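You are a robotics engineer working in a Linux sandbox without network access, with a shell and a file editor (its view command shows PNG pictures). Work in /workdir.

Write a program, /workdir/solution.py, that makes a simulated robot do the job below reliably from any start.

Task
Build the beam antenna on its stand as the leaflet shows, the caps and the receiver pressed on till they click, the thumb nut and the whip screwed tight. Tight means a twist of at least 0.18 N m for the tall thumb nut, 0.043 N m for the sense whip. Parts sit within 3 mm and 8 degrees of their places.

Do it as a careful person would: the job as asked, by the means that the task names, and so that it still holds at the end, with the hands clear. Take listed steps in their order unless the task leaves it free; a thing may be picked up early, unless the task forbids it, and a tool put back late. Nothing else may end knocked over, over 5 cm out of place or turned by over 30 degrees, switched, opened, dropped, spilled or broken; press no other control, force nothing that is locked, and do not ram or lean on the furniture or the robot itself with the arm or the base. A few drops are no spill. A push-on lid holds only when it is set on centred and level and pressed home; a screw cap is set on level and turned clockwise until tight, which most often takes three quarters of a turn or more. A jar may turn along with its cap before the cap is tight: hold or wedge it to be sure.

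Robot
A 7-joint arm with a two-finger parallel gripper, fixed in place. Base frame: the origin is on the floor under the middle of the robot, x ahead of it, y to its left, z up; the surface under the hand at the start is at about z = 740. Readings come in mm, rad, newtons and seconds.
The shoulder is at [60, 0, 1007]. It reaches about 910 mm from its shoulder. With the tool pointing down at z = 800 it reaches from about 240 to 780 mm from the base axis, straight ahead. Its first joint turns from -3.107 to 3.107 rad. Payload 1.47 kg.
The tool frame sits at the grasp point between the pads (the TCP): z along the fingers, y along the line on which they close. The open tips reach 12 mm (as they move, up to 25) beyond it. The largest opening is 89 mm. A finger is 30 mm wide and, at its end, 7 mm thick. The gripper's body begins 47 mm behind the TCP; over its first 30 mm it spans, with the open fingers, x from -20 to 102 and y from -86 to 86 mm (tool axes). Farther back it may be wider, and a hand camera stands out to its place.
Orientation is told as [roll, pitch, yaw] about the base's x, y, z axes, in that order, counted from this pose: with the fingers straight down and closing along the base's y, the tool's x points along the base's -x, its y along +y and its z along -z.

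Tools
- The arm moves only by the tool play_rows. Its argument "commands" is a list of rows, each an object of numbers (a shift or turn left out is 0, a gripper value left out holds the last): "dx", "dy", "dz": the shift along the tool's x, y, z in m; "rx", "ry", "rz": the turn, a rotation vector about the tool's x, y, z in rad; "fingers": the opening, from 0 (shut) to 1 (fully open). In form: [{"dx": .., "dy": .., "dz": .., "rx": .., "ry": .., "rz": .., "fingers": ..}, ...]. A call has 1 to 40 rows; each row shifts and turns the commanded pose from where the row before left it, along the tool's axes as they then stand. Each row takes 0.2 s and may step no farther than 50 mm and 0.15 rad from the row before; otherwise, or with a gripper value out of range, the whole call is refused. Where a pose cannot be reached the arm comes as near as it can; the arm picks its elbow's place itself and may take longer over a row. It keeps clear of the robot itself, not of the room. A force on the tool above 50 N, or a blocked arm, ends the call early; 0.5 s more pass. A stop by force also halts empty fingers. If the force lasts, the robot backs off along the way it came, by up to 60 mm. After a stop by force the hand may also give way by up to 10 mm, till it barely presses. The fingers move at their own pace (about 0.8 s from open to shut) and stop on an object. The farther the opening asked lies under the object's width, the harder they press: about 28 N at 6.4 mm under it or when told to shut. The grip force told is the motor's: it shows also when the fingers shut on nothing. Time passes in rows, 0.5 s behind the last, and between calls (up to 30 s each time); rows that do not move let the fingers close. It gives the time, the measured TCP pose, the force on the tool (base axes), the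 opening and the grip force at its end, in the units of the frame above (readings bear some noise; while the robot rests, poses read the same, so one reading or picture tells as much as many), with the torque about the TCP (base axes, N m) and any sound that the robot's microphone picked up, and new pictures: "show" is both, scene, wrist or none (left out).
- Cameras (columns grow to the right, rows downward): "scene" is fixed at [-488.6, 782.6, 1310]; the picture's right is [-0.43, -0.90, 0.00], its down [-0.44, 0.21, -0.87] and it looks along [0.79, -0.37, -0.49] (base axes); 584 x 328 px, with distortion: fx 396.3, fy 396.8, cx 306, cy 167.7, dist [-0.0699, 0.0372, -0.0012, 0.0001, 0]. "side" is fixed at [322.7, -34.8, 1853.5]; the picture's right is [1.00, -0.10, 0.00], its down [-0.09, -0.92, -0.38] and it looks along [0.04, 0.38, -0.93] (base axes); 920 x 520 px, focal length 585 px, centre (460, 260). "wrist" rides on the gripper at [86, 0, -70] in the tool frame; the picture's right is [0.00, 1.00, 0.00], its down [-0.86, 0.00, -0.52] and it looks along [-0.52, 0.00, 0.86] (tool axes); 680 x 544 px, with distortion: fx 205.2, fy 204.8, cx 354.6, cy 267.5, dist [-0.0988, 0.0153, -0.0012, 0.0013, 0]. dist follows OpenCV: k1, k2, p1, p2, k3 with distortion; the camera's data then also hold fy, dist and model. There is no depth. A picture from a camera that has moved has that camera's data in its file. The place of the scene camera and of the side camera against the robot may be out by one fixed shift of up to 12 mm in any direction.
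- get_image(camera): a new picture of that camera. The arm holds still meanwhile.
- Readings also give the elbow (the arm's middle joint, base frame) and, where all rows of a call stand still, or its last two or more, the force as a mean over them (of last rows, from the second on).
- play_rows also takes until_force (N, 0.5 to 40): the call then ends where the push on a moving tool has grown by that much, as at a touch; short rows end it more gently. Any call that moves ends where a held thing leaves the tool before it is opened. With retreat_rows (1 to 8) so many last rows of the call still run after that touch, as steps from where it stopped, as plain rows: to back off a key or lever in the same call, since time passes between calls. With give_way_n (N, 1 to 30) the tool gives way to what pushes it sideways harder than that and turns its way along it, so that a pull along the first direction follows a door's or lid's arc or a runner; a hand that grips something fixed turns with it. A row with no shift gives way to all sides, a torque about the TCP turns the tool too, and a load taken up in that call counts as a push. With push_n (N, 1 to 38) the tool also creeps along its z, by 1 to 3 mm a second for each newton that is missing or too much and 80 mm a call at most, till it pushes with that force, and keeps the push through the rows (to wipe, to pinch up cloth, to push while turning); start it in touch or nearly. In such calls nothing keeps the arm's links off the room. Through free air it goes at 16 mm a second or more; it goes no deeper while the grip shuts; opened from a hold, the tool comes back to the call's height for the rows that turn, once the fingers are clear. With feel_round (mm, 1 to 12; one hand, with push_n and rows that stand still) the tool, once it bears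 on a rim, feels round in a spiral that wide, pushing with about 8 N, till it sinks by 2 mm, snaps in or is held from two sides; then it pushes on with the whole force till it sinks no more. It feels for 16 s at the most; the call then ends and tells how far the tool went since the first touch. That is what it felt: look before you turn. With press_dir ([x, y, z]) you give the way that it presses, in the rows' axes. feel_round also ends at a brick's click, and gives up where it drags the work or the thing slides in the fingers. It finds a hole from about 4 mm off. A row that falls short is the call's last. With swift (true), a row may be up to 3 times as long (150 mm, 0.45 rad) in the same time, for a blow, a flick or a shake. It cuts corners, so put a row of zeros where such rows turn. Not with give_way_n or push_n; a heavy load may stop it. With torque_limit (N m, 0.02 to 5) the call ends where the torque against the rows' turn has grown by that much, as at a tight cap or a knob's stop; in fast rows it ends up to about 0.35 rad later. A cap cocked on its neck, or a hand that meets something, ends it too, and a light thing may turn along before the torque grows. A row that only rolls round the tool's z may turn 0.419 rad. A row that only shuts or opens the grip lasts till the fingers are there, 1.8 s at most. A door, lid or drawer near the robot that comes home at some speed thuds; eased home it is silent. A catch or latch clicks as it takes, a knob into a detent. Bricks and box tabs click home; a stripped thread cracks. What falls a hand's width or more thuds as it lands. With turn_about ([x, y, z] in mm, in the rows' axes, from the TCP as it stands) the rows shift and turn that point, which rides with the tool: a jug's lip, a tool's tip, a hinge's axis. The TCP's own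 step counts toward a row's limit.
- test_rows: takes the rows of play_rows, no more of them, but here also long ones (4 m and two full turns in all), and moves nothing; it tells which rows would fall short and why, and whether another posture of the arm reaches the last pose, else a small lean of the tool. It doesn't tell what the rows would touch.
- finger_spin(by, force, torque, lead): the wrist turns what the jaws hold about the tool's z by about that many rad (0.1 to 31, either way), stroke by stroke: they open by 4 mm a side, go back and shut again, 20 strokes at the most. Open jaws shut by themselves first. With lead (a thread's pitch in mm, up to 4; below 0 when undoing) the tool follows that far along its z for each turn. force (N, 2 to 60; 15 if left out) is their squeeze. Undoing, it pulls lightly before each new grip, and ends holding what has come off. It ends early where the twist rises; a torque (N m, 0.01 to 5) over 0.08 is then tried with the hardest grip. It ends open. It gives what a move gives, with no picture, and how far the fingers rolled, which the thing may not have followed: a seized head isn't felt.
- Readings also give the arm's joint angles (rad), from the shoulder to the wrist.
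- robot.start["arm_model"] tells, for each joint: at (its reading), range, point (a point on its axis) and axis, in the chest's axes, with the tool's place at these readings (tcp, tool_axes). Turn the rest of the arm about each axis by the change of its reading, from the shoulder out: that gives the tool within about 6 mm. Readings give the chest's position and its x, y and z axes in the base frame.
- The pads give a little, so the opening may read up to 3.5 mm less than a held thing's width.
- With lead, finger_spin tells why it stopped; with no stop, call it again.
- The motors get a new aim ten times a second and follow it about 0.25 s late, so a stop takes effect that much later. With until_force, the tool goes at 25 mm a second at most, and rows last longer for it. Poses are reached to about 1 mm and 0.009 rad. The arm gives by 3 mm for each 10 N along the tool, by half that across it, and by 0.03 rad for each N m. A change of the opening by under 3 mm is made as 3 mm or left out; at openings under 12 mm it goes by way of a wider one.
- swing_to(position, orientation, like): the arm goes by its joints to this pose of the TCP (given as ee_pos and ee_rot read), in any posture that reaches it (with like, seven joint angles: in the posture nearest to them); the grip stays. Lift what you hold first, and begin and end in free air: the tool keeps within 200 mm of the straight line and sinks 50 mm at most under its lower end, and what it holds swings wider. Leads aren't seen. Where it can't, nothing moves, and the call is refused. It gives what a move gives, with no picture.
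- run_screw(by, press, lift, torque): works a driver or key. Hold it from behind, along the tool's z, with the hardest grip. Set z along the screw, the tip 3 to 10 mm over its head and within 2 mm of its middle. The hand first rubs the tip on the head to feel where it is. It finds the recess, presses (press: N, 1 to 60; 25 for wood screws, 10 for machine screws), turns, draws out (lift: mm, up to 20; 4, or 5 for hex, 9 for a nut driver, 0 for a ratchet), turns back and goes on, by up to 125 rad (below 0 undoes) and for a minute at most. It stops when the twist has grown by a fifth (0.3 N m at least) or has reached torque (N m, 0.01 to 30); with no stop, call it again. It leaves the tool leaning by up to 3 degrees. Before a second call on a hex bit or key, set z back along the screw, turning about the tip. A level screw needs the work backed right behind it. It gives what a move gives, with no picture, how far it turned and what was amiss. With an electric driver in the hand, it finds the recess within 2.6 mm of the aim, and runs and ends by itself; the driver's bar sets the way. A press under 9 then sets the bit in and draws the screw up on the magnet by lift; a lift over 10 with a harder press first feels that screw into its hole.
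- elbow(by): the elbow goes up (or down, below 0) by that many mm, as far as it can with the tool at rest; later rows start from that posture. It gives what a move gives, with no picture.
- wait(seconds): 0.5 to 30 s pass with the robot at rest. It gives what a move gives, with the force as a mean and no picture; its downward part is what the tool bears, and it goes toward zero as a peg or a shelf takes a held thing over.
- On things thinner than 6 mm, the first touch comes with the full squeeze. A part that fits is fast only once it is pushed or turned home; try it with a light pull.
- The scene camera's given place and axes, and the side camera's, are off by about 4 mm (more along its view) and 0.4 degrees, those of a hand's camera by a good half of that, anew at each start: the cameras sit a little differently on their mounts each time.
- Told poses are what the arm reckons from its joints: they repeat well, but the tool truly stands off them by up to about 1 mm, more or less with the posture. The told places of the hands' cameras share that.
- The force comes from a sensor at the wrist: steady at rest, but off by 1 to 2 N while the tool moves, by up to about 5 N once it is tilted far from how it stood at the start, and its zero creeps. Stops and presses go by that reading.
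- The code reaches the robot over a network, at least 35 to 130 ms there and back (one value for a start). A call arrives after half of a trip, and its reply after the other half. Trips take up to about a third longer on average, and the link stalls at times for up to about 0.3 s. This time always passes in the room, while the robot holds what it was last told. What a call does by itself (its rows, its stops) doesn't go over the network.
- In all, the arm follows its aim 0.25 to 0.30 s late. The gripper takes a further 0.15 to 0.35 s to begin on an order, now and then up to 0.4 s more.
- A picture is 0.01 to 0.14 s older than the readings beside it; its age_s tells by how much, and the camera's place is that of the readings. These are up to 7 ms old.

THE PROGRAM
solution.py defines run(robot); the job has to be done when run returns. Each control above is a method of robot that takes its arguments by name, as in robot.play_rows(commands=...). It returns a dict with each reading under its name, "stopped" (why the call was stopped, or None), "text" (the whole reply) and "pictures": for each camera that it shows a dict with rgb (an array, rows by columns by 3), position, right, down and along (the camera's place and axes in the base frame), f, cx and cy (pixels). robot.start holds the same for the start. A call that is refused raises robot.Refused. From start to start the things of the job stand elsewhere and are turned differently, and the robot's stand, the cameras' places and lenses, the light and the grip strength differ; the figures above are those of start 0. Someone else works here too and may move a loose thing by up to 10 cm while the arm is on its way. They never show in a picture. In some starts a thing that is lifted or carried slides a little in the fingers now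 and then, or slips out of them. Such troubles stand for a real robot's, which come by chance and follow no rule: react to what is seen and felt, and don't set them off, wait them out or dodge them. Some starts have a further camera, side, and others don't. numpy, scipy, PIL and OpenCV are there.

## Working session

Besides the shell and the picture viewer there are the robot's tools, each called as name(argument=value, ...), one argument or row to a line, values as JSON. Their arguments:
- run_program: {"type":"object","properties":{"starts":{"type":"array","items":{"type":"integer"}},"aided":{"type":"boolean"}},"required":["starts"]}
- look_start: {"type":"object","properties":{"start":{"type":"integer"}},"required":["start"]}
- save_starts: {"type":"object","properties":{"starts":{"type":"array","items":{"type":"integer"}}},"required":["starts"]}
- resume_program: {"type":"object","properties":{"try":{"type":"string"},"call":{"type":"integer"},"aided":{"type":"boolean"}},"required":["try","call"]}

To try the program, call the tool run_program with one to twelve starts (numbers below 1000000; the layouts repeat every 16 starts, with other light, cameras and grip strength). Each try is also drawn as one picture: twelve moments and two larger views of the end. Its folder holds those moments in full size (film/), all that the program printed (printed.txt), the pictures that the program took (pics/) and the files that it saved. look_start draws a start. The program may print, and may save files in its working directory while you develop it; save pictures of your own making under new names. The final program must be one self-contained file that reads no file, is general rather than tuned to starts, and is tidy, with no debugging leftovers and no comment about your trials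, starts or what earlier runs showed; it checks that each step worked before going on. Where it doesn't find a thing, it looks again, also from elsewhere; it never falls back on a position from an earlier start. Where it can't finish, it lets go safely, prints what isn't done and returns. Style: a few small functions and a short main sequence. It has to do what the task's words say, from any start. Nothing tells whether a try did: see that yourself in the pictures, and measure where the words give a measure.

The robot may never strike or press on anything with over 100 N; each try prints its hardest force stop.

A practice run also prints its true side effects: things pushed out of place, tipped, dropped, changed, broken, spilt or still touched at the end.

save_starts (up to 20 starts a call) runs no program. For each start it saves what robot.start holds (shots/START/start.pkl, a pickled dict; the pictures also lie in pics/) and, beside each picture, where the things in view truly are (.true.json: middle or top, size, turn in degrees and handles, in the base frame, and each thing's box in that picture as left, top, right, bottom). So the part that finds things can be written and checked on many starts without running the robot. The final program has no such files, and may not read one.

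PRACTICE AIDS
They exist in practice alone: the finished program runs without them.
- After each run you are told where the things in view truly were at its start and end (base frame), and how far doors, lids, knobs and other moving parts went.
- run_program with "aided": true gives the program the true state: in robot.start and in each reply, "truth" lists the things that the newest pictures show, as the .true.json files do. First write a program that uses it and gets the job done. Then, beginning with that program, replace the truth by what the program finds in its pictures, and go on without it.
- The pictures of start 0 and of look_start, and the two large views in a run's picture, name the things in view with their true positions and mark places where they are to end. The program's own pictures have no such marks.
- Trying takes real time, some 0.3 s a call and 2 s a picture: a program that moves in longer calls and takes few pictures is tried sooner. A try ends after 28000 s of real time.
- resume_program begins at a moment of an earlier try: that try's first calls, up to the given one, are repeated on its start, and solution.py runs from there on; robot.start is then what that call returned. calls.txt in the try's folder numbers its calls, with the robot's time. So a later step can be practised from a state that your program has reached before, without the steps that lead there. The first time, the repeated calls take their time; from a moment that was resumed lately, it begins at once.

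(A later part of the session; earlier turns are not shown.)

```bash
cd /workdir; cat src/6_job.py; cat dev/dbg.py; cat dev/build.sh
```

```text
# ---------------------------------------------------------------- the job

HOVER = 45                                      # how high over its grip the hand takes a last look at a part
NEARLY = (3, 3, 0.4, 0.003, 0.003, 0.02)        # how unsure the pose of the antenna is, once it has been seen
SEARCH = [(0, 0)] + [turn(Z, 137.5 * i)[:2, 0] * (0.4 + 0.13 * i) for i in range(1, 20)]


class Job:
    """What is known of the table, what is in the hand, and what is still to do."""

    def __init__(self, robot):
        self.arm, self.steps = Arm(robot), list(STEPS)
        self.things = [Thing(ROBOT, pose(self.arm.linkage.pivots[0] * [1, 1, 0] + TABLE * Z))]
        self.table = self.antenna = self.held = self.plan = self.taken_from = None
        self.rounds = 0

    def besides(self, *things):
        return [thing for thing in self.things if thing not in things]

    def missing(self):
        kinds = [STAND, LEAFLET, HOLDER] + [kind for kind, _ in self.steps]
        for thing in self.things[1:]:
            kinds.remove(thing.kind)
        return kinds

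    def turns(self):
        """The known parts in the order of their steps, each with the number of steps before it."""
        turns = {}
        for i, (kind, seat) in enumerate(self.steps):
            parts = [thing for thing in self.besides(*turns) if thing.kind is kind]
            if parts:
                turns[min(parts, key=lambda part: apart(part.T, self.antenna.T @ seat))] = i
        return turns

    def entered(self, part, seat):
        return apart(part.T, self.antenna.T @ seat) < part.kind.astray

    def built(self, count):
        """The antenna as it will be after so many more steps."""
        antenna = Thing(STAND, self.antenna.T)
        antenna.add(self.antenna.solids[len(STAND.solids):])
        antenna.add([solid.moved(seat) for kind, seat in self.steps[:count] for solid in kind.solids])
        return antenna

    def load(self):
        """Points that fill the hand and what it holds, in the tool frame."""
        points = hand_points(round(self.arm.reply['opening']))
        return np.vstack([points, self.held.body(inv(self.plan.grip))]) if self.held else points

    def travel(self, T):
        self.arm.travel(T, Relief(self.besides(self.held)), self.load())


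def look_round(job):
    """Pictures of the whole table from above; each round takes them from other places."""
    job.rounds += 1
    job.arm.open(89)
    views = []
    for heading in np.arange(-60, 81, 35) + (0, 17, -12)[(job.rounds - 1) % 3]:
        out, pitch = (480, 20) if job.rounds % 2 else (440, 12)
        job.travel(job.things[0].T @ turn(Z, heading) @ shift(out, 0, 275) @ DOWN @ turn(Y, pitch))
        views.append(job.arm.look())
    if job.arm.camera.table is None:
        job.arm.camera.balance(views)
        calibrate(views, reaches=(12, 8, 4, 2))
    return views


def find_missing(job, views):
    for large in (True, False):
        kinds = [kind for kind in job.missing() if (kind in (STAND, LEAFLET, HOLDER, BOOM)) == large]
        if kinds:
            chart = Map(views, (400, 100), 800, job.things)
            job.things += chart.find(kinds)
            job.table = np.vstack([chart.well_inside, *[thing.T[:3, 3] for thing in job.things[1:]]])


def study_stand(job, views):
    """Looks at the stand from close by, which gives its heading and calibrates the camera."""
    stand = next((thing for thing in job.things if thing.kind is STAND), None)
    if stand is None:
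        raise Setback('the stand is not to be seen')
    outward, near = pose(stand.T[:3, 3]) @ turn(Z, bearing(stand.T[:3, 3])), []
    for heading in (80, 0, -80):
        job.travel(outward @ shift(-20, 0, 150) @ turn(Z, heading) @ DOWN)
        near.append(job.arm.look())
    guesses = [Thing(STAND, outward @ turn(Z, a)) for a in range(-150, -29, 15)]
    stand.T = max(guesses, key=lambda guess: fit(guess, near, job.besides(stand))).T
    calibrate(views + near, [thing for thing in job.things if thing.kind in (STAND, BOOM, *ELEMENTS)])
    for thing in job.things[1:]:
        fit(thing, best_views(thing, views + near, job.things), job.things, reaches=(3, 2))
    job.antenna = stand


def over_seat(job, views):
    """The part of the present step where it rests on or in its seat, if the views show it there."""
    kind, seat = job.steps[0]
    parts = [Thing(kind, job.antenna.T @ shift(z=height) @ seat) for height in np.arange(0, kind.entry, 6)]
    views = best_views(parts[0], views, job.things)
    ratings = [fit(part, views, job.things, (1, 1, 3, 0.02, 0.02, 0.02), reaches=(3, 2, 2)) for part in parts]
    return [parts[np.argmax(ratings)]] if max(ratings) > 0.4 else []


def survey(job):
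    """Finds all things anew, with a second round of pictures if some are missing."""
    views = look_round(job)
    job.things = [thing for thing in job.things if thing.kind in (ROBOT, LEAFLET) or thing is job.antenna]
    if job.antenna:
        fit(job.antenna, best_views(job.antenna, views, job.things), job.things, reaches=(12, 8, 4, 2))
        job.things += over_seat(job, views)
    find_missing(job, views)
    if job.missing():
        views += look_round(job)
        find_missing(job, views)
    if job.antenna is None:
        study_stand(job, views)


def locate(job, part):
    """Finds a part again from close by, also if it has been moved."""
    view, others = job.arm.look(), job.besides(part)
    found = [(search(part, [view], others) + 0.08, part)]
    found += [(search(thing, [view], others), thing)
              for _, thing in Map([view], part.T[:3, 3], 160, others).candidates(part.kind, 2)]
    rating, best = max((entry for entry in found if not any(other.overlaps(entry[1]) for other in others)),
                       key=lambda entry: entry[0], default=(0, None))
    if rating < SEEN + 0.05:
        raise Setback(f'the {part.kind.name} is not where it was')
    part.T = best.T


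def grasp(job, part, targets, mounting=False):
    """Shuts the fingers on a part in a way that suits one of the targets."""
    arm, relief = job.arm, Relief(job.besides(part))
    for look in range(5):
        plan = plan_move(arm, part, targets, relief, mounting)
        if plan is None:
            raise Setback(f'there is no way to take the {part.kind.name}')
        above = shift(z=HOVER) @ part.T @ plan.grip
        if look and apart(above, arm.aim) < 15 and norm(twist(arm.aim, above)) < 0.3:
            break
        arm.rise(job.load())
        arm.open(plan.width + SLACK)
        job.travel(part.T @ plan.grip)
        arm.move(above)
        locate(job, part)
    else:
        raise Setback(f'the {part.kind.name} does not stay put')
    arm.move(above)
    short = arm.lower(part.T @ plan.grip, 5, 4)
    if short > 4:
        raise Setback(f'something is in the way of the {part.kind.name}')
    if arm.reply['stopped']:
        arm.move(shift(z=1) @ arm.aim)
    arm.open(0)
    if not arm.holds(plan.width):
        arm.open(plan.width + SLACK)
        raise Setback(f'the fingers missed the {part.kind.name}')
    offset = inv(part.T @ plan.grip) @ arm.T
    plan.grip = plan.grip @ shift(offset[0, 3], 0, offset[2, 3])
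    job.held, job.plan, job.taken_from = part, plan, arm.aim


def carry(job, height):
    """Brings the held part to a height over its target, and sees there how it sits in the fingers."""
    arm, part, plan = job.arm, job.held, job.plan
    job.travel(plan.target @ plan.grip)
    arm.move(shift(z=height + 12) @ plan.target @ plan.grip)
    view = arm.look()
    part.T, doubt = arm.T @ inv(plan.grip), (1, 0.5, 2, 0.005, 0.04 if part.radius > 50 else 0.007, 0.005)
    if fit(part, [view], job.things, doubt, arm.T[:3, :3], (10, 6, 3, 2, 2)) > SEEN / 2:
        plan.grip = inv(part.T) @ arm.T
    elif part.radius > 60 or not arm.holds(plan.width):
        raise Setback(f'the {part.kind.name} does not sit right in the fingers')
    return view


def release(job, slack):
    job.arm.open(job.plan.width + slack)
    job.held = None
    job.arm.move(shift(z=HOVER) @ job.arm.aim)


def restage(job, part, poses):
    """Moves a part to one of the given poses on the table."""
    arm, others = job.arm, job.besides(part)
    grasp(job, part, poses)
    if covered(part, part.T, Relief(others)):
        raised = shift(z=18) @ arm.aim
        way = plan_escape(part, apply(raised, job.load()), others)
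        arm.move(raised, 10)
        arm.move(way @ raised, 10)
        job.taken_from = way @ job.taken_from
    carry(job, 0)
    if arm.lower(shift(z=-2) @ job.plan.target @ job.plan.grip, 2, 3) > 6:
        raise Setback(f'the {part.kind.name} met something on its way down')
    part.T = job.plan.target
    release(job, SLACK)


def make_ready(job, part, seat, others):
    """Moves and turns a part on the table till it can go straight to its seat among the others; tells whether it can."""
    arm, kind, later = job.arm, part.kind, Relief(others)

    def mountable(T):
        return not covered(part, T, later) and plan_move(arm, Thing(kind, T), seatings(kind, job.antenna.T @ seat), later, True)

    @lru_cache
    def good_poses(x, y):
        return [[T for T in headings(shift(x, y, TABLE), rest) if mountable(T)] for rest in kind.rests]

    def turnable(T):
        return any(poses and plan_move(arm, Thing(kind, T), poses, later) for poses in good_poses(*T[:2, 3]))

    for _ in range(3):
        if job.entered(part, seat) or mountable(part.T):
            return True
        finished = job.built(len(job.steps))
        finished.add([ELBOW_ROOM])
        now, taken = Relief(job.besides(part)), Relief([finished, *job.besides(part)])
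        rests = sorted(kind.rests, key=lambda rest: -rest[2, :3] @ part.T[2, :3])
        ways = [(rest, suits) for suits in (mountable, turnable) for rest in rests]
        poses = next(filter(None, (plan_staging(arm, part, now, job.table, taken, *way) for way in ways)), None)
        if poses is None:
            break
        restage(job, part, poses)
    return False


def lay_out(job):
    """Stands the screws up and moves the parts that the antenna would cover or that lie too far off."""
    turns = job.turns()
    for part, i in turns.items():
        remaining = [thing for thing in job.besides(job.antenna) if turns.get(thing, np.inf) > i]
        make_ready(job, part, job.steps[i][1], [job.built(i), *remaining])


def insert(job):
    """Lines the held part up over its seat and lowers it, feeling around till it finds its way in."""
    arm, plan, kind = job.arm, job.plan, job.held.kind
    view, seat = carry(job, kind.entry), inv(job.antenna.T) @ plan.target
    if fit(job.antenna, [view], job.things, NEARLY, focus=plan.target[:3, 3]) < SEEN:
        raise Setback('the antenna is not where it was')
    for offset in SEARCH:
        goal = shift(*offset) @ job.antenna.T @ seat @ plan.grip
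        over = shift(z=kind.entry + 2.5) @ goal
        arm.move(over)
        error = (over - arm.T)[:2, 3]
        arm.lower(shift(*error / 2, kind.bears - 1) @ goal, 2, 4)
        if arm.T[2, 3] - goal[2, 3] < kind.astray:
            return
        arm.move(over)
    raise Setback(f'the {kind.name} does not go on')


def press(job, seat):
    """Pushes a cap down till it clicks, leaning towards the stand so that the antenna does not tip."""
    arm, start = job.arm, job.arm.aim
    inward = -0.4 * np.sign(seat[0, 3]) * np.clip((abs(seat[0, 3]) - 70) / 100, 0, 1)
    for _ in range(20):
        arm.move(pose(job.antenna.T[:3, :3] @ (inward, -0.25, -0.7)) @ arm.aim)
        if arm.told('snap') or arm.reply['force'][2] > 20 or arm.T[2, 3] < start[2, 3] - 7:
            break
    clicked = arm.told('snap') or arm.reply['force'][2] > 20
    arm.move(shift(z=-1) @ start, 3)
    if not clicked:
        raise Setback('the cap did not click')


def screw(job, torque):
    """Turns the held part clockwise till the twist has twice in a row risen to the torque."""
    arm, axis, stops = job.arm, job.arm.aim, 0
    for _ in range(10):
        arm.call('finger_spin', by=9.0, force=22, torque=torque, lead=1.0)
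        arm.aim = arm.T
        stops = stops + 1 if arm.told('torque asked') else 0
        if stops == 2:
            return
        arm.move(shift(z=arm.T[2, 3] - axis[2, 3]) @ axis @ turn(Z, bearing((inv(axis) @ arm.T)[:, 0])))
    raise Setback('the thread does not tighten')


def squeeze(job, receiver):
    """Presses the receiver into its socket between the fingers, as a push from above would tip the stand."""
    arm = job.arm
    T, before = plan_squeeze(arm, job.antenna, job.besides(job.antenna, receiver))
    arm.rise(job.load())
    arm.open(72)
    job.travel(before)
    arm.move(before, 20)
    if arm.move(T, 4, 4) and arm.move(T, 2, 4):
        arm.move(before, 10)
        raise Setback('the fingers do not get round the receiver')
    arm.open(0)
    clicked = arm.told('snap') or 53 < arm.reply['opening'] < 56
    arm.open(72)
    arm.move(before, 10)
    if not clicked:
        raise Setback('the receiver did not click')


def inspect(job, part, seat):
    """Checks by sight that the part sits on its seat, and where the antenna now stands."""
    view = job.arm.look()
    fit(job.antenna, [view], job.things, reaches=(10, 6, 3, 2))
    part.T = job.antenna.T @ seat
    rating = fit(part, [view], job.things, (1, 1, 5, 0.02, 0.02, 0.02))
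    if rating < SEEN / 2 or apart(part.T, job.antenna.T @ seat) > 4:
        raise Setback(f'the {part.kind.name} does not sit on its seat')


def mount_next(job):
    kind, seat = job.steps[0]
    part = next((part for part in job.turns() if part.kind is kind), None)
    if part is None:
        raise Setback(f'the {kind.name} is not to be seen')
    if not make_ready(job, part, seat, job.besides(part)):
        raise Setback(f'there is no way to take the {kind.name}')
    grasp(job, part, seatings(kind, job.antenna.T @ seat), mounting=True)
    if not job.entered(part, seat):
        insert(job)
    job.taken_from, part.T = None, job.antenna.T @ seat
    if kind is CAP:
        press(job, seat)
    if kind in (NUT, WHIP):
        screw(job, 0.25 if kind is NUT else 0.075)
    release(job, 8)
    inspect(job, part, seat)
    if kind is RECEIVER:
        squeeze(job, part)
    job.things.remove(part)
    job.antenna.add([solid.moved(seat) for solid in kind.solids])
    job.steps.pop(0)


def let_go(job):
    """Puts what is held back where it was taken from, unless it is on its seat, and lifts the hand clear."""
    arm = job.arm
    if job.held and job.taken_from is not None and arm.holds(job.plan.width):
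        if apart(arm.aim, job.taken_from) > 20:
            job.travel(job.taken_from)
        arm.lower(shift(z=-1) @ job.taken_from, 4, 3)
    if job.held:
        release(job, 8)
    arm.rise(job.load())


def run(robot):
    job, setbacks = Job(robot), Counter()
    while job.steps and setbacks[len(job.steps)] < 7:
        try:
            let_go(job)
            survey(job)
            lay_out(job)
            while job.steps:
                mount_next(job)
        except Setback as setback:
            print('Starting the step anew:', setback)
            setbacks[len(job.steps)] += 1
    try:
        let_go(job)
        job.arm.move(shift(z=60) @ job.arm.aim)
    except Setback as setback:
        print('The hand could not be drawn back:', setback)
    print('Not mounted: ' + ', '.join(kind.name for kind, _ in job.steps) if job.steps else 'The antenna is built.')
# ---- development hooks
import pickle as _pk, time as _tm, sys as _sys, base64 as _b64, traceback as _tb
np.set_printoptions(precision=2,suppress=True,linewidth=200)
_S=dict(calls=0,job=None,looks=[],depth=0,t=0,marks=[],quiet=0); _log=open('log.txt','w'); RESUME=None; STOP_AFTER=None
KINDS={x.name:x for x in [ROBOT,STAND,BOOM,HOLDER,LEAFLET,*ELEMENTS,RECEIVER,CAP,NUT,WHIP]}
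def _l(*a): print(f"{_S['calls']:4d} {_S['t']:6.1f}",'  '*_S['depth'],*a,file=_log,flush=True)
def _p(T): return f"[{T[0,3]:.1f} {T[1,3]:.1f} {T[2,3]:.1f}] y{bearing(T[:,0]):.1f} t{np.degrees(np.arccos(np.clip(T[2,2],-1,1))):.1f}"
def _state(j): return dict(things=[(t.kind.name,t.T.copy()) for t in j.things],left=len(j.steps),antenna=j.antenna is not None,offset=j.arm.camera.offset.copy(),table=j.arm.camera.table,aim=j.arm.aim,rounds=j.rounds,surface=None if j.table is None else j.table[ConvexHull(j.table[:,:2]).vertices],held=j.things.index(j.held) if j.held in j.things else None,grip=j.plan.grip if j.plan else None)
_call=Arm.call
def _c(self,control,**a):
    _S['calls']+=1; before=self.reply
    try: _call(self,control,**a)
    finally:
        r=self.reply; _S['t']=r.get('time_s',0)
        ex=[x for x in r['text'].split('\n') if x.startswith(('stopped','heard','fingers rolled','strokes','fell','row')) or 'short' in x] if r is not before else ['REFUSED']
        what=control[:5]+(f" n{len(a['commands'])}" if 'commands' in a else '')+(f" F{a['until_force']}" if 'until_force' in a else '')+(' look' if 'show' in a else '')+(f" o{a['commands'][0]['fingers']*89:.0f}" if 'commands' in a and 'fingers' in a['commands'][0] else '')
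        _l('.',what,_p(self.T@DOWN),'F',np.array(r['force']),'o',r['opening'],r['finger_force'],*( [np.array(r['joint angles'])] if control=='swing_to' else []),*[e[:70] for e in ex])
Arm.call=_c
_look=Arm.look
def _k(self):
    v=_look(self); r=dict(self.reply); r['pictures']={'wrist':{k:x for k,x in r['pictures']['wrist'].items() if k!='rgb'}}
    v.index=len(_S['looks']); _S['looks'].append(dict(reply=r,call=_S['calls'],state=_state(_S['job']),fits=[],by=_sys._getframe(1).f_code.co_name)); _l('look',v.index); return v
Arm.look=_k
_fit=fit
def fit(thing,views,others,*a,**k):
    T=thing.T.copy(); r=_fit(thing,views,others,*a,**k); by=_sys._getframe(1).f_code.co_name
    if by not in ('search','candidates','<listcomp>','<lambda>'):
        d=(thing.T-T)[:3,3]; tr=''
        for t in _S['job'].arm.reply.get('truth',[]) if len(views)==1 else []:
            c=apply(thing.T,(thing.corners.min(0)+thing.corners.max(0))/2)
            if thing.kind.name.split()[0] in t['name'] and norm((c-t['centre'])[:2])<25 and thing.kind is not STAND: tr=f"TRUTH err {c-t['centre']} yaw {t['yaw']} tilt {t.get('tilt')}"
        _l('fit',by,thing.kind.name,f'{r:.2f}',_p(thing.T),'moved',d,f'turned {np.degrees(norm(twist(T,thing.T))):.1f}',tr)
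        if len(views)==1: _S['looks'][views[0].index]['fits'].append((thing.kind.name,T,thing.T.copy(),r))
    return r
_cands=Map.candidates
def _cd(self,kind,count):
    out=list(_cands(self,kind,count))
    _l('cands',kind.name,*[f'{r:.2f}:{_p(t.T)}' for r,t in sorted(out,key=lambda e:-e[0])[:count]]); return out
Map.candidates=_cd
def _wrap(name):
    f=globals()[name]
    def g(job,*a,**k):
        _S['job']=job; t=_tm.process_time()
        _l(name.upper(),*[x.kind.name+_p(x.T) for x in a if isinstance(x,Thing)],*([job.steps[0][0].name] if name=='mount_next' else []))
        if name in ('mount_next','lay_out'):
            _S['marks'].append((name,_S['calls'],_state(job)))
            if name=='mount_next' and STOP_AFTER is not None and 16-len(job.steps)>=STOP_AFTER: raise KeyboardInterrupt
        _S['depth']+=1
        try:
            r=f(job,*a,**k)
            if name=='grasp': _l('plan width',job.plan.width,'grip',_p(job.plan.grip@DOWN),'target',_p(job.plan.target))
            if name=='survey': _l('offset',job.arm.camera.offset*[1,1,1,100,100,100],'missing',[x.name for x in job.missing()]); [_l(x.kind.name,_p(x.T)) for x in job.things]
            return r
        except Setback as e:
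            if not hasattr(e,'seen'): e.seen=1; _l('SETBACK',e); e.args=(f"[call {_S['calls']} {name} step {16-len(job.steps)}] {e}"[:160],)
            raise
        finally: _S['depth']-=1
    globals()[name]=g
for _n in 'look_round study_stand survey locate grasp carry release restage make_ready lay_out insert press screw squeeze inspect mount_next let_go'.split(): _wrap(_n)
_init=Job.__init__
def _i(self,robot):
    _S['job']=self
    if RESUME:
        st=_pk.loads(_b64.b64decode(RESUME)); robot.start.update(st['start']); _S['calls']=st['calls']
    _init(self,robot); _S['start']={k:robot.start[k] for k in ('arm_model','chest position','chest axes')}
    if RESUME:
        self.things=[Thing(KINDS[n],T) for n,T in st['things']]; self.steps=list(STEPS[16-st['left']:]); self.rounds=st['rounds']; self.table=st['surface']
        self.antenna=[t for t in self.things if t.kind is STAND][0]; self.antenna.add([s.moved(seat) for k,seat in STEPS[:16-st['left']] for s in k.solids])
        self.arm.camera.offset,self.arm.camera.table,self.arm.aim=st['offset'],st['table'],st['aim']
        for n in ('survey',)+(('lay_out',) if st['name']!='lay_out' else ()):
            def once(job,n=n,f=globals()[n]): globals()[n]=f
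            globals()[n]=once
Job.__init__=_i
_run=run
def run(robot):
    t=_tm.time()
    try: _run(robot)
    except KeyboardInterrupt: pass
    except Exception: print(_tb.format_exc()[-900:]); _l(_tb.format_exc())
    finally:
        _pk.dump(dict(looks=_S['looks'],marks=_S['marks'],start=_S['start'],end=_state(_S['job'])),open('dbg.pkl','wb'))
        print(f"calls {_S['calls']} looks {len(_S['looks'])} sim {_S['t']:.0f}s real {_tm.time()-t:.0f}s cpu {_tm.process_time():.0f}s")
_search=search
def search(thing,views,others):
    T=thing.T.copy(); r=_search(thing,views,others)
    if r>0.2 or _sys._getframe(1).f_code.co_name=='locate':
        _l('search',thing.kind.name,f'{r:.2f}',_p(thing.T),'moved',(thing.T-T)[:3,3],*[f"TRUTH err {thing.middle()-t['centre']} yaw {t['yaw']}" for t in _S['job'].arm.reply.get('truth',[]) if thing.kind.name.split()[0] in t['name'] and norm((thing.middle()-t['centre'])[:2])<15])
        if len(views)==1: _S['looks'][views[0].index]['fits'].append((thing.kind.name,T,thing.T.copy(),r))
    return r
#!/bin/bash
# dev/build.sh [dbg [extra.py]]
cd /workdir
python3 - "$@" <<'P'
import glob,sys
parts=[open(f).read().strip('\n') for f in sorted(glob.glob('src/*.py'))]
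if len(sys.argv)>1: parts+=[open('dev/dbg.py').read()]+[open(f).read() for f in sys.argv[2:]]
open('solution.py','w').write('\n\n\n'.join(parts)+'\n')
P
python3 -c "import ast;ast.parse(open('solution.py').read())" && wc -l solution.py
```

```bash
cd /workdir; dev/build.sh dbg; cat /tmp/r.py; cat dev/dbglib.py; cat dev/env.py | head -80; ls runs | tail -20; ls dev
```

```text
1362 solution.py
exec(open('/workdir/dev/dbglib.py').read())
for name in sys.argv[1:]:
    R=Run(name); out=[]
    th=R.things(9); p=[t for t in th if t.kind is RECEIVER][0]; o=[t for t in th if t is not p]
    out.append('survey '+' '.join(f'{asymmetry(p,v,o):.0f}' for v in best_views(p,[R.view(i) for i in range(5)],o)))
    for i,l in enumerate(R.looks):
        f=[x for x in l['fits'] if x[0]=='receiver']
        if f:
            th=R.things(i); p=Thing(RECEIVER,f[0][2]); o=[t for t in th if t.kind is not RECEIVER]
            out.append(f"{l['by'][:3]}{i}:{asymmetry(p,R.view(i),o):.0f}")
    print(name,' '.join(out))
exec(open('/workdir/dev/env.py').read())
from PIL import Image
KINDS={x.name:x for x in [ROBOT,STAND,BOOM,HOLDER,LEAFLET,*ELEMENTS,RECEIVER,CAP,NUT,WHIP]}
class Run:
    def __init__(s,name):
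        s.dir=glob.glob(f'/workdir/runs/{name}*')[0]; s.d=pickle.load(open(s.dir+'/dbg.pkl','rb')); s.looks=s.d['looks']
        s.pics=sorted([f for f in glob.glob(s.dir+'/pics/*_wrist.png') if not os.path.basename(f).startswith('000')],key=lambda f:int(os.path.basename(f).split('_')[0]))[-len(s.looks):]
    def reply(s,i):
        r=dict(s.looks[i]['reply']); r['pictures']={'wrist':dict(r['pictures']['wrist'],rgb=np.array(Image.open(s.pics[i]).convert('RGB')))}; return r
    def camera(s):
        c=Camera(); c.offset,c.table=s.d['end']['offset'].copy(),s.d['end']['table']; return c
    def view(s,i,cam=None): return View(cam or s.camera(),s.reply(i))
    def things(s,i):
        st=s.looks[i]['state']; th=[Thing(KINDS[n],T.copy()) for n,T in st['things']]
        for a in th:
            if a.kind is STAND: a.add([x.moved(seat) for k,seat in STEPS[:16-st['left']] for x in k.solids])
        return th
def raw(view,at,half,size=400,gain=0.55,text=''):
    c=view.project(np.array([at]))[0]; k=size/2/half
    M=np.array([[k,0,size/2-c[0]*k],[0,k,size/2-c[1]*k]])
    im=cv2.warpAffine((np.clip(view.image[:,:,::-1]*gain,0,1)**0.8*255).astype(np.uint8),M,(size,size),flags=cv2.INTER_CUBIC)
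    cv2.putText(im,text,(4,14),0,0.45,(255,255,0),1); return im
import sys,glob,time,pickle,json,os
os.environ['OMP_NUM_THREADS']='1'; os.environ['OPENBLAS_NUM_THREADS']='1'
for f in sorted(glob.glob('/workdir/src/*.py')): exec(compile(open(f).read(),f,'exec'))
np.set_printoptions(precision=2,suppress=True,linewidth=170); cv2.setNumThreads(1)
if 'tool_pose' not in globals():
    def tool_pose(reply): return pose(reply['ee_pos'],Rotation.from_euler('xyz',reply['ee_rot']).as_matrix()@np.diag([-1.,1,-1]))
def truths(s):
    out={}
    for f in glob.glob(f'/workdir/shots/{s}/pics/*.true.json'):
        for t in json.load(open(f))['things']: out[t['name'],tuple(t['centre'])]=t
    return list(out.values())
def middle(th): return apply(th.T,(th.corners.min(0)+th.corners.max(0))/2)
def tiles(ims,cols,f='/tmp/v.png'):
    h=max(i.shape[0] for i in ims); w=max(i.shape[1] for i in ims)
    ims=[cv2.copyMakeBorder(i,0,h-i.shape[0],0,w-i.shape[1],0) for i in ims]
    while len(ims)%cols: ims.append(np.zeros_like(ims[0]))
    cv2.imwrite(f,np.vstack([np.hstack(ims[i:i+cols]) for i in range(0,len(ims),cols)]))
def over(view,things,others=(),size=400,half=None,text='',at=None,focus=None):
    os_=[o for t in things for o in outlines(t,[view],[*things,*others],focus)]
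    uv=np.vstack([o.uv for o in os_]) if os_ else np.array([[340.,260]])
    c=(uv.min(0)+uv.max(0))/2 if at is None else view.project(np.array([at]))[0]
    half=half or max(np.ptp(uv,axis=0).max()/2+8,20); k=size/2/half
    M=np.array([[k,0,size/2-c[0]*k],[0,k,size/2-c[1]*k]])
    im=cv2.warpAffine((np.clip(view.image[:,:,::-1]*0.55,0,1)**0.8*255).astype(np.uint8),M,(size,size),flags=cv2.INTER_CUBIC)
    for o in os_:
        for u,a in zip(o.uv,o.agreement()): cv2.circle(im,tuple((M@np.r_[u,1]).round().astype(int)),1,(0,255,255) if a>0.4 else (0,0,255),-1)
    cv2.putText(im,text,(4,14),0,0.45,(255,255,0),1)
    return im
031_start1
032_start1
032_start2
032_start3
033_start1
033_start2
033_start3
034_start0
034_start10
034_start12
034_start13
034_start14
034_start15
034_start4
034_start5
034_start6
034_start7
034_start8
034_start9
035_start13
all.py
ba.py
ba1.pkl
ba2.pkl
base.py
build.sh
cam.py
dbg.py
dbglib.py
e1.py
e10.py
e11.py
e12.py
e13.py
e14.py
e15.py
e16.py
e17.py
e18.py
e2.py
e3.py
e4.py
e5.py
e6.py
e7.py
e8.py
e9.py
env.py
fitv.py
ik.py
kin.py
lg.sh
mont.py
res.py
see.py
sub.py
summ.py
t_close.py
t_find.py
t_ins.py
t_plan.py
x.py
```

```bash
cd /workdir; cat dev/see.py dev/lg.sh dev/res.py dev/summ.py; nproc; free -g; ls shots | head -30
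```

```text
# dev/see.py RUN look[:fit] ... -> raw and overlay for each fit of these looks
exec(open('/workdir/dev/dbglib.py').read())
r=Run(sys.argv[1]); ims=[]
for a in sys.argv[2:]:
    i,*k=map(int,a.split(':')); v=r.view(i); fits=r.looks[i]['fits']
    for n,T0,T,rating in ([fits[k[0]]] if k else fits):
        th=r.things(i); me=min([t for t in th if t.kind.name==n],key=lambda t:apart(t.T,T0)); me.T=T; oth=[t for t in th if t is not me]
        os_=outlines(me,[v],oth); uv=os_[0].uv if os_ else np.array([[340.,260]]); half=max(np.ptp(uv,axis=0).max()/2+15,25); at=os_[0].points[norm(uv-(uv.min(0)+uv.max(0))/2,axis=1).argmin()] if os_ else T[:3,3]
        ims+=[raw(v,at,half,380,text=f'{i} {r.looks[i]["by"]}'),over(v,[me],oth,380,half,f'{n} {rating:.2f}',at)]
tiles(ims,4)
#!/bin/bash
# dev/lg.sh RUN FROM TO : log lines of these calls, without the survey's detail
awk -v a=$2 -v b=$3 '$1>=a && $1<=b' /workdir/runs/$1*/log.txt | grep -v " cands \(stand\|leaf\|hold\|boom\|.* element\)\|fit study_stand\|fit over_seat\| look [0-9]*$\|MAKE_READY" | grep -v "^ *[0-9]* *[0-9.]*    [a-z][a-z ]* \[" | sed 's/^ *\([0-9]*\) *[0-9.]* */\1 /' | cut -c1-${4:-190}
# dev/res.py RUN_DIR STEP|lay_out [STOP_AFTER] -> writes /tmp/resume.py, prints the call number
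import sys,pickle,base64
d=pickle.load(open(f'/workdir/runs/{sys.argv[1]}/dbg.pkl','rb'))
for name,calls,st in d['marks']:
    if (sys.argv[2]=='lay_out' and name=='lay_out') or (name=='mount_next' and str(16-st['left'])==sys.argv[2]):
        st.update(name=name,calls=calls,start=d['start'])
        open('/tmp/resume.py','w').write(f"RESUME={base64.b64encode(pickle.dumps(st))!r}\nSTOP_AFTER={sys.argv[3] if len(sys.argv)>3 else None}\n"); print('resume at call',calls); break
# one-line evidence per run: snaps, torque stops, insert tries, min ratings, setbacks
import sys,glob,re
for d in sorted([x for a in sys.argv[1:] for x in glob.glob(f'/workdir/runs/{a}*')],key=lambda d:(d.split('/')[-1][:3],int(d.split('start')[-1]))):
    L=open(d+'/log.txt').read().split('\n'); ph=None; step=None; snaps=[]; tries={}; tq=0; r={}; mf=0; rest=0; sq=[]
    for l in L:
        w=l.split()
        if len(w)<3: continue
        if w[2].isupper() and w[2]!='SETBACK':
            if w[2]=='MOUNT_NEXT': step=' '.join(w[3:4])+'@'+w[0]
            if w[2] in('INSERT','PRESS','SCREW','SQUEEZE','RELEASE','INSPECT','GRASP','LET_GO'): ph=w[2]
            if w[2]=='PRESS': snaps.append('-')
            if w[2]=='RESTAGE': rest+=1
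        if w[2]=='.':
            m=re.search(r'F \[\s*(\S+)\s+(\S+)\s+(\S+)\s*\]',l)
            if ph=='PRESS' and 'snap' in l: snaps[-1]=f'{float(m[3]):.0f}'
            elif ph=='SQUEEZE' and ' o0 ' in l: sq.append(('snap' if 'snap' in l else 'nosnap')+l.split(' o ')[1].split()[0])
            elif 'snap' in l: sq.append('snap in '+ph)
            if ph=='INSERT' and ' F4 ' in l: tries[step]=tries.get(step,0)+1
            if 'twist at the wrist' in l: tq+=1
            if 'thud' in l: sq.append('thud@'+w[0])
            if 'REFUSED' in l: sq.append('refused@'+w[0])
        m=re.search(r'fit (\w+) ([a-z ]+) (-?\d\.\d\d) ',l)
        if m and m[1] in('carry','insert','inspect'):
            k=m[1][:4]+('A' if m[2]=='stand' else ''); r[k]=min(r.get(k,(9,)),(float(m[3]),m[2].split()[0]+'@'+w[0]))
    print(d.split('/')[-1],'restaged',rest,'snapN',','.join(snaps),sq,'tq',tq,'retries',{k:v for k,v in tries.items() if v>1},' '.join(f'{k}:{v[0]:.2f}({v[1]})' for k,v in r.items()))
2
               total        used        free      shared  buff/cache   available
Mem:               3           0           3           0           0           3
Swap:              0           0           0
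0
1
10
11
12
13
14
15
2
3
4
5
6
7
8
9
```

```bash
cd /workdir; time python3 /tmp/r.py 033_start1 033_start2 033_start3 034_start0 034_start4 034_start5 034_start6 034_start7 034_start8 034_start9 034_start10 034_start12 034_start13 034_start14 034_start15
```

```text
033_start1 survey -2 0 10 loc62:2 car63:18 ins64:156
033_start2 survey 2 16 3 loc65:19 car66:-51 ins67:111
033_start3 survey 0 12 loc28:40 car29:48 loc82:21 car83:85 loc84:10 car85:-35 ins86:221
034_start0 survey 4 1 0 loc22:25 car23:-59 loc68:5 car69:68 ins70:268
034_start4 survey 3 -1 19 loc17:14 car18:58 loc65:17 car66:31 ins67:196
034_start5 survey -3 5 -1 loc20:28 car21:56 loc74:20 car75:-93 ins76:202
034_start6 survey -8 1 loc62:-38 car63:-137 ins64:-72 loc80:-206 loc86:-213 loc92:1 loc98:-182
034_start7 survey 27 13 loc20:11 car21:50
034_start8 survey 10 -0 20 loc22:-2 car23:41
034_start9 survey -2 -3 loc25:179 car26:507 loc71:6 car72:44 ins73:267
034_start10 survey 4 0 1 loc22:11 car23:68 loc85:-10 car86:-89 loc92:-2 car93:-15 loc94:89 loc100:2 loc106:4 loc112:-2 loc118:-4 loc124:5
034_start12 survey 1 1 9 loc69:8 loc75:23 car76:63 ins77:160
034_start13 survey 0 12 -4 loc18:7 car19:49
034_start14 survey 1 21 loc36:40 car37:40 loc82:15 car83:-92 ins84:134
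034_start15 survey -1 3 2 loc21:157 car22:555 loc74:5 car75:25 ins76:59
real	0m8.510s
user	0m8.236s
sys	0m0.268s
```

```bash
cd /workdir; cat runs/034_start10/printed.txt | cut -c1-200; grep -n "receiver" runs/034_start10/log.txt | grep -v "cands\|MAKE_READY" | cut -c1-220 | head -60
```

```text
Starting the step anew: [call 268 insert step 0] the boom does not go on
Starting the step anew: [call 574 grasp step 11] the fingers missed the cap
Starting the step anew: [call 748 insert step 14] the receiver does not go on
Starting the step anew: [call 791 grasp step 14] the fingers missed the receiver
Starting the step anew: [call 815 carry step 14] it found no way there; nothing moved
Starting the step anew: [call 844 carry step 14] it found no way there; nothing moved
Starting the step anew: [call 872 carry step 14] it found no way there; nothing moved
Starting the step anew: [call 900 carry step 14] it found no way there; nothing moved
Starting the step anew: [call 929 carry step 14] it found no way there; nothing moved
Not mounted: receiver, whip
calls 935 looks 125 sim 1941s real 2598s cpu 409s
63:  19   55.9      fit study_stand receiver 0.67 [633.3 396.4 756.4] y91.8 t89.9 moved [-1.95 -0.59 -0.03] turned 0.8 
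84:  19   55.9    receiver [633.3 396.4 756.4] y91.8 t89.9
308: 130  278.9      RESTAGE receiver[633.3 396.4 756.4] y91.8 t89.9
309: 130  278.9        GRASP receiver[633.3 396.4 756.4] y91.8 t89.9
314: 134  292.4          LOCATE receiver[633.3 396.4 756.4] y91.8 t89.9
317: 135  293.2            search receiver 0.58 [633.6 396.7 756.4] y91.3 t90.0 moved [ 0.24  0.3  -0.01] TRUTH err [0.58 1.07 0.41] yaw 91.0
319: 135  293.2            search receiver 0.58 [633.6 396.8 756.0] y91.3 t90.0 moved [-0.01 -0.    0.  ] TRUTH err [ 0.57  1.11 -0.01] yaw 91.0
320: 135  293.2            search receiver 0.43 [661.7 397.5 756.0] y-88.6 t90.1 moved [-0.34 15.25  0.01] TRUTH err [-1.34  1.1  -0.  ] yaw 91.0
321: 135  293.2            search receiver 0.54 [633.6 396.7 756.0] y-88.5 t90.0 moved [-0.01 -0.02 -0.01] TRUTH err [ 0.55  1.11 -0.01] yaw 91.0
322: 135  293.2            search receiver 0.17 [634.3 377.3 756.0] y-87.3 t90.0 moved [-0.01 -0.01 -0.01]
323: 135  293.2            search receiver 0.24 [660.9 401.3 761.9] y-146.4 t90.0 moved [-0.52 -0.01 -0.08] TRUTH err [-2.05  4.72  5.91] yaw 91.0
324: 135  293.2            search receiver 0.14 [645.6 375.1 762.0] y-46.9 t90.0 moved [-0.38  0.34 -0.03] TRUTH err [-2.71 -5.88  5.96] yaw 91.0
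325: 135  293.2            search receiver 0.26 [661.0 401.3 761.9] y23.5 t90.0 moved [-0.44  0.08 -0.11] TRUTH err [-2.    4.81  5.87] yaw 91.0
326: 135  293.2            search receiver 0.21 [661.4 391.3 761.9] y-101.2 t90.0 moved [-0.22  0.66 -0.05] TRUTH err [-1.63 -4.91  5.92] yaw 91.0
337: 142  311.1          fit carry receiver 0.71 [446.6 551.8 774.7] y-79.5 t89.9 moved [ 0.42 -0.1   0.87] turned 0.1 TRUTH err [0.58 1.28 1.7 ] yaw -55.0 tilt 90
577: 286  558.2    receiver [447.6 551.9 762.0] y-157.0 t90.0
1172: 586 1224.9    receiver [447.1 551.9 762.0] y-151.7 t90.0
1324: 665 1347.2  MOUNT_NEXT receiver
1326: 665 1347.2    GRASP receiver[447.1 551.9 762.0] y-151.7 t90.0
1332: 670 1356.8      LOCATE receiver[447.1 551.9 762.0] y-151.7 t90.0
1335: 671 1358.4        search receiver 0.40 [448.5 551.9 761.9] y-142.6 t90.1 moved [ 1.38  0.03 -0.05] TRUTH err [ 2.48  1.54 -0.08] yaw 29.0
1337: 671 1358.4        search receiver 0.17 [440.8 561.0 756.0] y29.6 t90.0 moved [ 0.09 -0.14  0.01]
1338: 671 1358.4        search receiver 0.17 [442.1 515.6 756.0] y124.8 t89.9 moved [ 3.11 -4.13 -0.04]
1339: 671 1358.4        search receiver 0.23 [453.5 549.3 756.1] y118.6 t90.5 moved [ 0.3  -0.68  0.09] TRUTH err [ 7.38 -0.88 -6.02] yaw 29.0
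1340: 671 1358.4        search receiver 0.24 [423.3 543.8 756.0] y-59.3 t89.8 moved [  6.45 -11.54  -0.01] TRUTH err [ 3.23  8.42 -5.96] yaw 29.0
1341: 671 1358.4        search receiver 0.38 [448.5 551.8 762.0] y123.6 t90.0 moved [-3.21 -1.91 -0.03] TRUTH err [ 2.36  1.55 -0.03] yaw 29.0
1342: 671 1358.4        search receiver 0.28 [423.8 537.9 761.9] y55.1 t89.9 moved [  8.28 -14.6   -0.06] TRUTH err [ 3.83  2.3  -0.05] yaw 29.0
1343: 671 1358.4        search receiver 0.36 [424.1 538.0 762.0] y-161.1 t89.9 moved [-2.53 -1.41 -0.03] TRUTH err [ 4.14  2.48 -0.01] yaw 29.0
1344: 671 1358.4        search receiver 0.11 [432.8 523.6 762.0] y-102.4 t89.9 moved [ 0.82 -1.09 -0.03]
1358: 680 1375.7        fit carry receiver 0.43 [569.9 395.3 836.3] y-88.8 t0.4 moved [ 0.17 -0.45  1.74] turned 0.3 TRUTH err [-0.09  1.44  1.28] yaw 91.0 tilt 0
1428: 748 1449.4      SETBACK the receiver does not go on
1459: 768 1489.3    fit over_seat receiver 0.04 [569.9 396.4 818.7] y-88.9 t0.6 moved [0.92 1.24 2.09] turned 0.6 
1469: 768 1489.3    receiver [446.3 550.5 762.1] y47.6 t90.0
1472: 768 1489.3      RESTAGE receiver[446.3 550.5 762.1] y47.6 t90.0
1473: 768 1489.3        GRASP receiver[446.3 550.5 762.1] y47.6 t90.0
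1477: 771 1525.8          LOCATE receiver[446.3 550.5 762.1] y47.6 t90.0
1480: 772 1526.6            search receiver 0.51 [446.1 550.3 762.1] y52.8 t90.1 moved [-0.2  -0.22 -0.01] TRUTH err [ 0.04 -0.03  0.07] yaw 30.0
1482: 772 1526.6            search receiver 0.22 [437.2 532.4 756.0] y-150.9 t90.1 moved [10.24  5.98  0.  ] TRUTH err [-3.14  2.53 -6.  ] yaw 30.0
1483: 772 1526.6            search receiver 0.22 [436.8 550.4 756.0] y-59.8 t89.9 moved [-6.74 24.93  0.02] TRUTH err [-9.14 -0.14 -5.96] yaw 30.0
1484: 772 1526.6            search receiver 0.24 [426.9 552.8 756.1] y-150.9 t90.1 moved [14.43  7.79  0.04] TRUTH err [ 1.17 -3.27 -5.97] yaw 30.0
1485: 772 1526.6            search receiver 0.19 [413.1 537.8 756.1] y-58.7 t90.1 moved [-2.71  0.97  0.12] TRUTH err [-7.1   2.57 -5.89] yaw 30.0
1486: 772 1526.6            search receiver 0.43 [421.6 536.5 761.9] y35.5 t89.9 moved [12.27  7.31 -0.09] TRUTH err [ 1.65  0.87 -0.07] yaw 30.0
1487: 772 1526.6            search receiver 0.51 [446.1 550.3 762.0] y51.3 t90.1 moved [ 0.04  0.01 -0.02] TRUTH err [-0.01 -0.05 -0.05] yaw 30.0
1488: 772 1526.6            search receiver 0.46 [421.5 536.5 761.8] y-134.8 t89.9 moved [18.04  9.4  -0.17] TRUTH err [ 1.61  0.86 -0.15] yaw 30.0
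1489: 772 1526.6            search receiver 0.52 [446.1 550.3 762.0] y-120.4 t90.1 moved [ 0.04  0.02 -0.04] TRUTH err [-0.02 -0.06 -0.07] yaw 30.0
1500: 779 1542.7          fit carry receiver 0.23 [413.4 273.5 774.0] y-156.4 t89.7 moved [-0.22 -0.31  0.07] turned 0.3 TRUTH err [0.39 0.03 0.11] yaw 179.0 tilt 90
1505: 782 1547.6      RESTAGE receiver[414.0 274.0 762.0] y-150.0 t90.0
1506: 782 1547.6        GRASP receiver[414.0 274.0 762.0] y-150.0 t90.0
1511: 786 1583.4          LOCATE receiver[414.0 274.0 762.0] y-150.0 t90.0
1514: 787 1584.3            search receiver 0.71 [416.0 272.1 762.0] y-138.0 t90.0 moved [ 1.96 -1.94  0.01] TRUTH err [ 1.93 -2.38  0.01] yaw 30.0
1516: 787 1584.3            search receiver 0.20 [422.9 215.3 755.9] y151.6 t90.0 moved [-17.01  25.58  -0.06]
1517: 787 1584.3            search receiver 0.29 [420.9 241.9 755.9] y28.1 t90.0 moved [-1.54  9.66 -0.03]
1518: 787 1584.3            search receiver 0.09 [462.6 221.3 755.9] y131.0 t90.0 moved [-5.18 12.25 -0.02]
1519: 787 1584.3            search receiver 0.28 [435.4 219.8 755.9] y35.0 t90.2 moved [-1.35  6.53 -0.03]
1520: 787 1584.3            search receiver 0.06 [443.6 188.0 762.0] y18.4 t90.0 moved [-0.75  1.38 -0.  ]
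1521: 787 1584.3            search receiver 0.08 [457.6 218.9 762.0] y-32.2 t90.0 moved [ 4.3  22.76 -0.01]
1522: 787 1584.3            search receiver 0.05 [450.3 200.8 762.0] y44.5 t90.0 moved [-0.2  -0.43 -0.  ]
1523: 787 1584.3            search receiver 0.01 [480.6 123.1 762.0] y-44.9 t90.0 moved [-19.98  -1.5   -0.02]
1528: 791 1594.0          SETBACK the fingers missed the receiver
1551: 804 1618.3    fit over_seat receiver 0.06 [569.4 395.0 815.1] y-88.8 t0.5 moved [ 0.03 -0.3  -1.34] turned 0.4 
```

```bash
cd /workdir; python3 dev/see.py 034_start10 85:0 86:0 92:0 94:0; dev/lg.sh 034_start10 665 692 200 | grep -v search; dev/lg.sh 034_start10 779 792 200 | grep -v search
```

```text
665 . play_ n1 look [575.6 15.5 891.1] y1.0 t0.3 F [-0.6  0.6  0.5] o 24.1 0.1
665 fit inspect stand 0.62 [573.0 191.4 740.2] y-89.1 t0.1 moved [ 0.33 -0.26  0.04] turned 0.1 
665 fit inspect cap 0.30 [575.9 14.9 819.5] y-89.1 t0.1 moved [ 0.07 -0.39 -0.32] turned 0.1 TRUTH err [ 0.88 -0.13 -0.99] yaw -90.0 tilt 0
665 MOUNT_NEXT receiver
665 GRASP receiver[447.1 551.9 762.0] y-151.7 t90.0
666 . play_ n1 [575.2 15.4 899.2] y1.0 t0.3 F [-0.3  1.1  0.5] o 24.1 0.0
667 . play_ n1 o46 [575.3 15.4 899.5] y1.0 t0.3 F [-0.5  0.7  0.6] o 45.9 0.2
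668 . swing [611.3 227.0 909.1] y13.3 t40.0 F [-0.7  0.5  0.3] o 45.9 0.1 [ 0.56  0.31 -0.02  1.97 -0.97  0.72  1.15]
669 . swing [422.4 538.1 899.7] y29.9 t60.1 F [-0.3  0.4  1.2] o 45.9 0.1 [ 1.01  0.39  0.05  1.98 -1.97  0.51  2.29]
670 . play_ n3 [423.2 537.6 816.5] y29.8 t60.1 F [-0.8  0.6  1.4] o 45.9 0.1
670 LOCATE receiver[447.1 551.9 762.0] y-151.7 t90.0
671 . play_ n1 look [423.1 537.6 815.5] y29.8 t60.1 F [-0.7  0.5  1.1] o 45.9 0.0
671 cands receiver 0.28:[426.7 539.4 762.0] y-169.8 t90.0 0.26:[451.7 553.8 762.0] y46.1 t90.0
672 . play_ n1 [424.2 538.1 815.4] y29.8 t60.1 F [-0.4  0.6  1.2] o 45.9 0.0
673 . play_ n9 F4 [423.8 537.7 770.0] y29.7 t60.1 F [-0.7  0.6  1.1] o 45.9 0.0
674 . play_ n1 o0 [423.8 537.8 770.2] y29.7 t60.1 F [-1.   0.8  1.2] o 31.9 26.6
674 plan width 32 grip [8.3 -0.0 28.5] y0.0 t30.1 target [569.8 395.2 816.6] y-89.1 t0.1
674 INSERT
674 CARRY
675 . play_ n5 [424.1 537.5 904.9] y29.8 t60.0 F [-0.5  0.5  0.3] o 31.9 26.3
676 . swing [517.9 442.0 894.7] y-26.2 t41.3 F [-0.6  0.8  0.2] o 31.9 25.1 [ 0.8   0.41  0.08  1.88 -1.1   0.62  2.08]
677 . swing [543.1 381.6 877.8] y-58.7 t14.4 F [-0.8  1.2  0.1] o 31.9 25.9 [ 0.69  0.44  0.02  1.79 -0.22  0.72  1.87]
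678 . swing [570.0 386.8 909.3] y-89.0 t30.2 F [-0.4  1.   0.4] o 31.9 25.9 [0.53 0.46 0.   1.7  0.65 0.82 1.67]
679 . play_ n2 [569.8 387.5 862.7] y-88.9 t30.1 F [-0.4  0.8  0.4] o 31.9 25.6
680 . play_ n1 look [569.9 387.5 863.0] y-88.9 t30.1 F [-0.4  1.   0.3] o 31.9 26.0
680 fit carry receiver 0.43 [569.9 395.3 836.3] y-88.8 t0.4 moved [ 0.17 -0.45  1.74] turned 0.3 TRUTH err [-0.09  1.44  1.28] yaw 91.0 tilt 0
680 fit insert stand 0.52 [573.6 192.5 740.2] y-89.1 t0.2 moved [0.58 1.09 0.01] turned 0.2 
681 . play_ n1 [570.0 388.1 852.1] y-89.1 t30.5 F [-0.5  1.2  0.4] o 31.9 26.0
682 . play_ n4 F4 [570.3 388.1 847.1] y-89.1 t30.5 F [-0.5  1.   1.1] o 31.9 26.0 stopped in row 4: the force on the tool changed by as much as was aske
683 . play_ n1 [569.7 388.1 851.6] y-89.1 t30.5 F [-0.3  1.1  0.1] o 31.9 25.6
684 . play_ n1 [569.3 389.0 851.9] y-89.1 t30.5 F [-0.4  1.1  0.4] o 31.9 26.2
685 . play_ n4 F4 [569.6 388.6 847.9] y-89.1 t30.4 F [-0.6  0.7  0.6] o 31.9 26.1 stopped in row 4: the force on the tool changed by as much as was aske
686 . play_ n1 [569.2 388.9 852.5] y-89.1 t30.5 F [0.1 0.9 0.3] o 31.9 25.8
687 . play_ n1 [570.4 386.8 852.5] y-89.1 t30.5 F [-0.1  1.1  0.4] o 31.9 26.5
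688 . play_ n4 F4 [570.3 387.6 847.0] y-89.1 t30.5 F [-0.3  1.2  1.4] o 31.9 26.3 stopped in row 4: the force on the tool changed by as much as was aske
689 . play_ n1 [570.1 387.5 851.4] y-89.1 t30.4 F [-0.6  1.1  0.4] o 31.9 25.3
690 . play_ n1 [570.6 389.0 851.3] y-89.1 t30.4 F [-0.7  1.1  0.7] o 31.9 26.5
691 . play_ n4 F4 [571.1 389.1 848.5] y-89.1 t30.4 F [-0.8  0.7  1. ] o 31.9 25.8 stopped in row 4: the force on the tool changed by as much as was aske
692 . play_ n1 [570.7 389.2 851.8] y-89.1 t30.5 F [-0.5  1.2  0.3] o 31.9 25.6
779 . play_ n1 look [399.5 265.7 789.7] y29.9 t7.4 F [-0.5  0.7  0.3] o 31.9 26.1
779 fit carry receiver 0.23 [413.4 273.5 774.0] y-156.4 t89.7 moved [-0.22 -0.31  0.07] turned 0.3 TRUTH err [0.39 0.03 0.11] yaw 179.0 tilt 90
780 . play_ n8 F3 [400.1 266.3 777.5] y29.9 t7.8 F [-0.1  0.9  1.1] o 31.9 26.0 stopped in row 8: the force on the tool changed by as much as was aske
780 RELEASE
781 . play_ n1 o46 [400.0 266.2 777.5] y29.9 t7.8 F [-0.1  1.   1. ] o 45.9 0.2
782 . play_ n2 [399.4 265.8 822.7] y29.9 t7.8 F [-0.3  1.1  0.7] o 45.9 0.0
782 RESTAGE receiver[414.0 274.0 762.0] y-150.0 t90.0
782 GRASP receiver[414.0 274.0 762.0] y-150.0 t90.0
783 . play_ n3 [400.3 266.0 900.7] y29.9 t7.9 F [-0.2  1.2  0.7] o 45.9 0.1
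784 . play_ n1 o42 [400.3 266.0 900.4] y29.9 t7.8 F [-0.1  1.2  0.7] o 42.0 0.0
785 . swing [390.4 287.2 913.9] y119.9 t44.7 F [-0.3  1.2  0.5] o 42.0 0.1 [ 1.    0.24  0.05  2.   -0.68  1.41 -0.75]
786 . play_ n3 [390.9 286.8 835.3] y119.7 t45.0 F [-0.5  1.5  0.8] o 42.0 0.2
786 LOCATE receiver[414.0 274.0 762.0] y-150.0 t90.0
787 . play_ n1 look [390.5 286.8 835.5] y119.8 t44.9 F [-0.4  1.4  0.6] o 42.0 0.1
787 cands receiver 0.14:[436.7 213.2 756.0] y33.5 t90.0 0.12:[422.5 232.3 755.9] y28.7 t90.0
788 . play_ n1 [392.7 285.4 835.5] y119.8 t44.9 F [-0.4  1.4  0.5] o 42.0 0.0
789 . play_ n9 F4 [392.4 285.0 790.7] y119.8 t44.9 F [-0.3  1.1  0.4] o 42.0 0.0
790 . play_ n1 o0 [392.6 285.0 791.5] y119.8 t44.9 F [-0.5  1.5  0.7] o 30.8 25.9
791 . play_ n1 o42 [392.6 285.0 791.5] y119.8 t44.9 F [-0.4  1.2  0.7] o 42.3 0.2
791 SETBACK the fingers missed the receiver
791 LET_GO
792 . play_ n5 [391.8 284.7 914.3] y119.8 t44.8 F [-0.3  1.1  0.4] o 42.3 0.1
792 SURVEY
792 LOOK_ROUND
```

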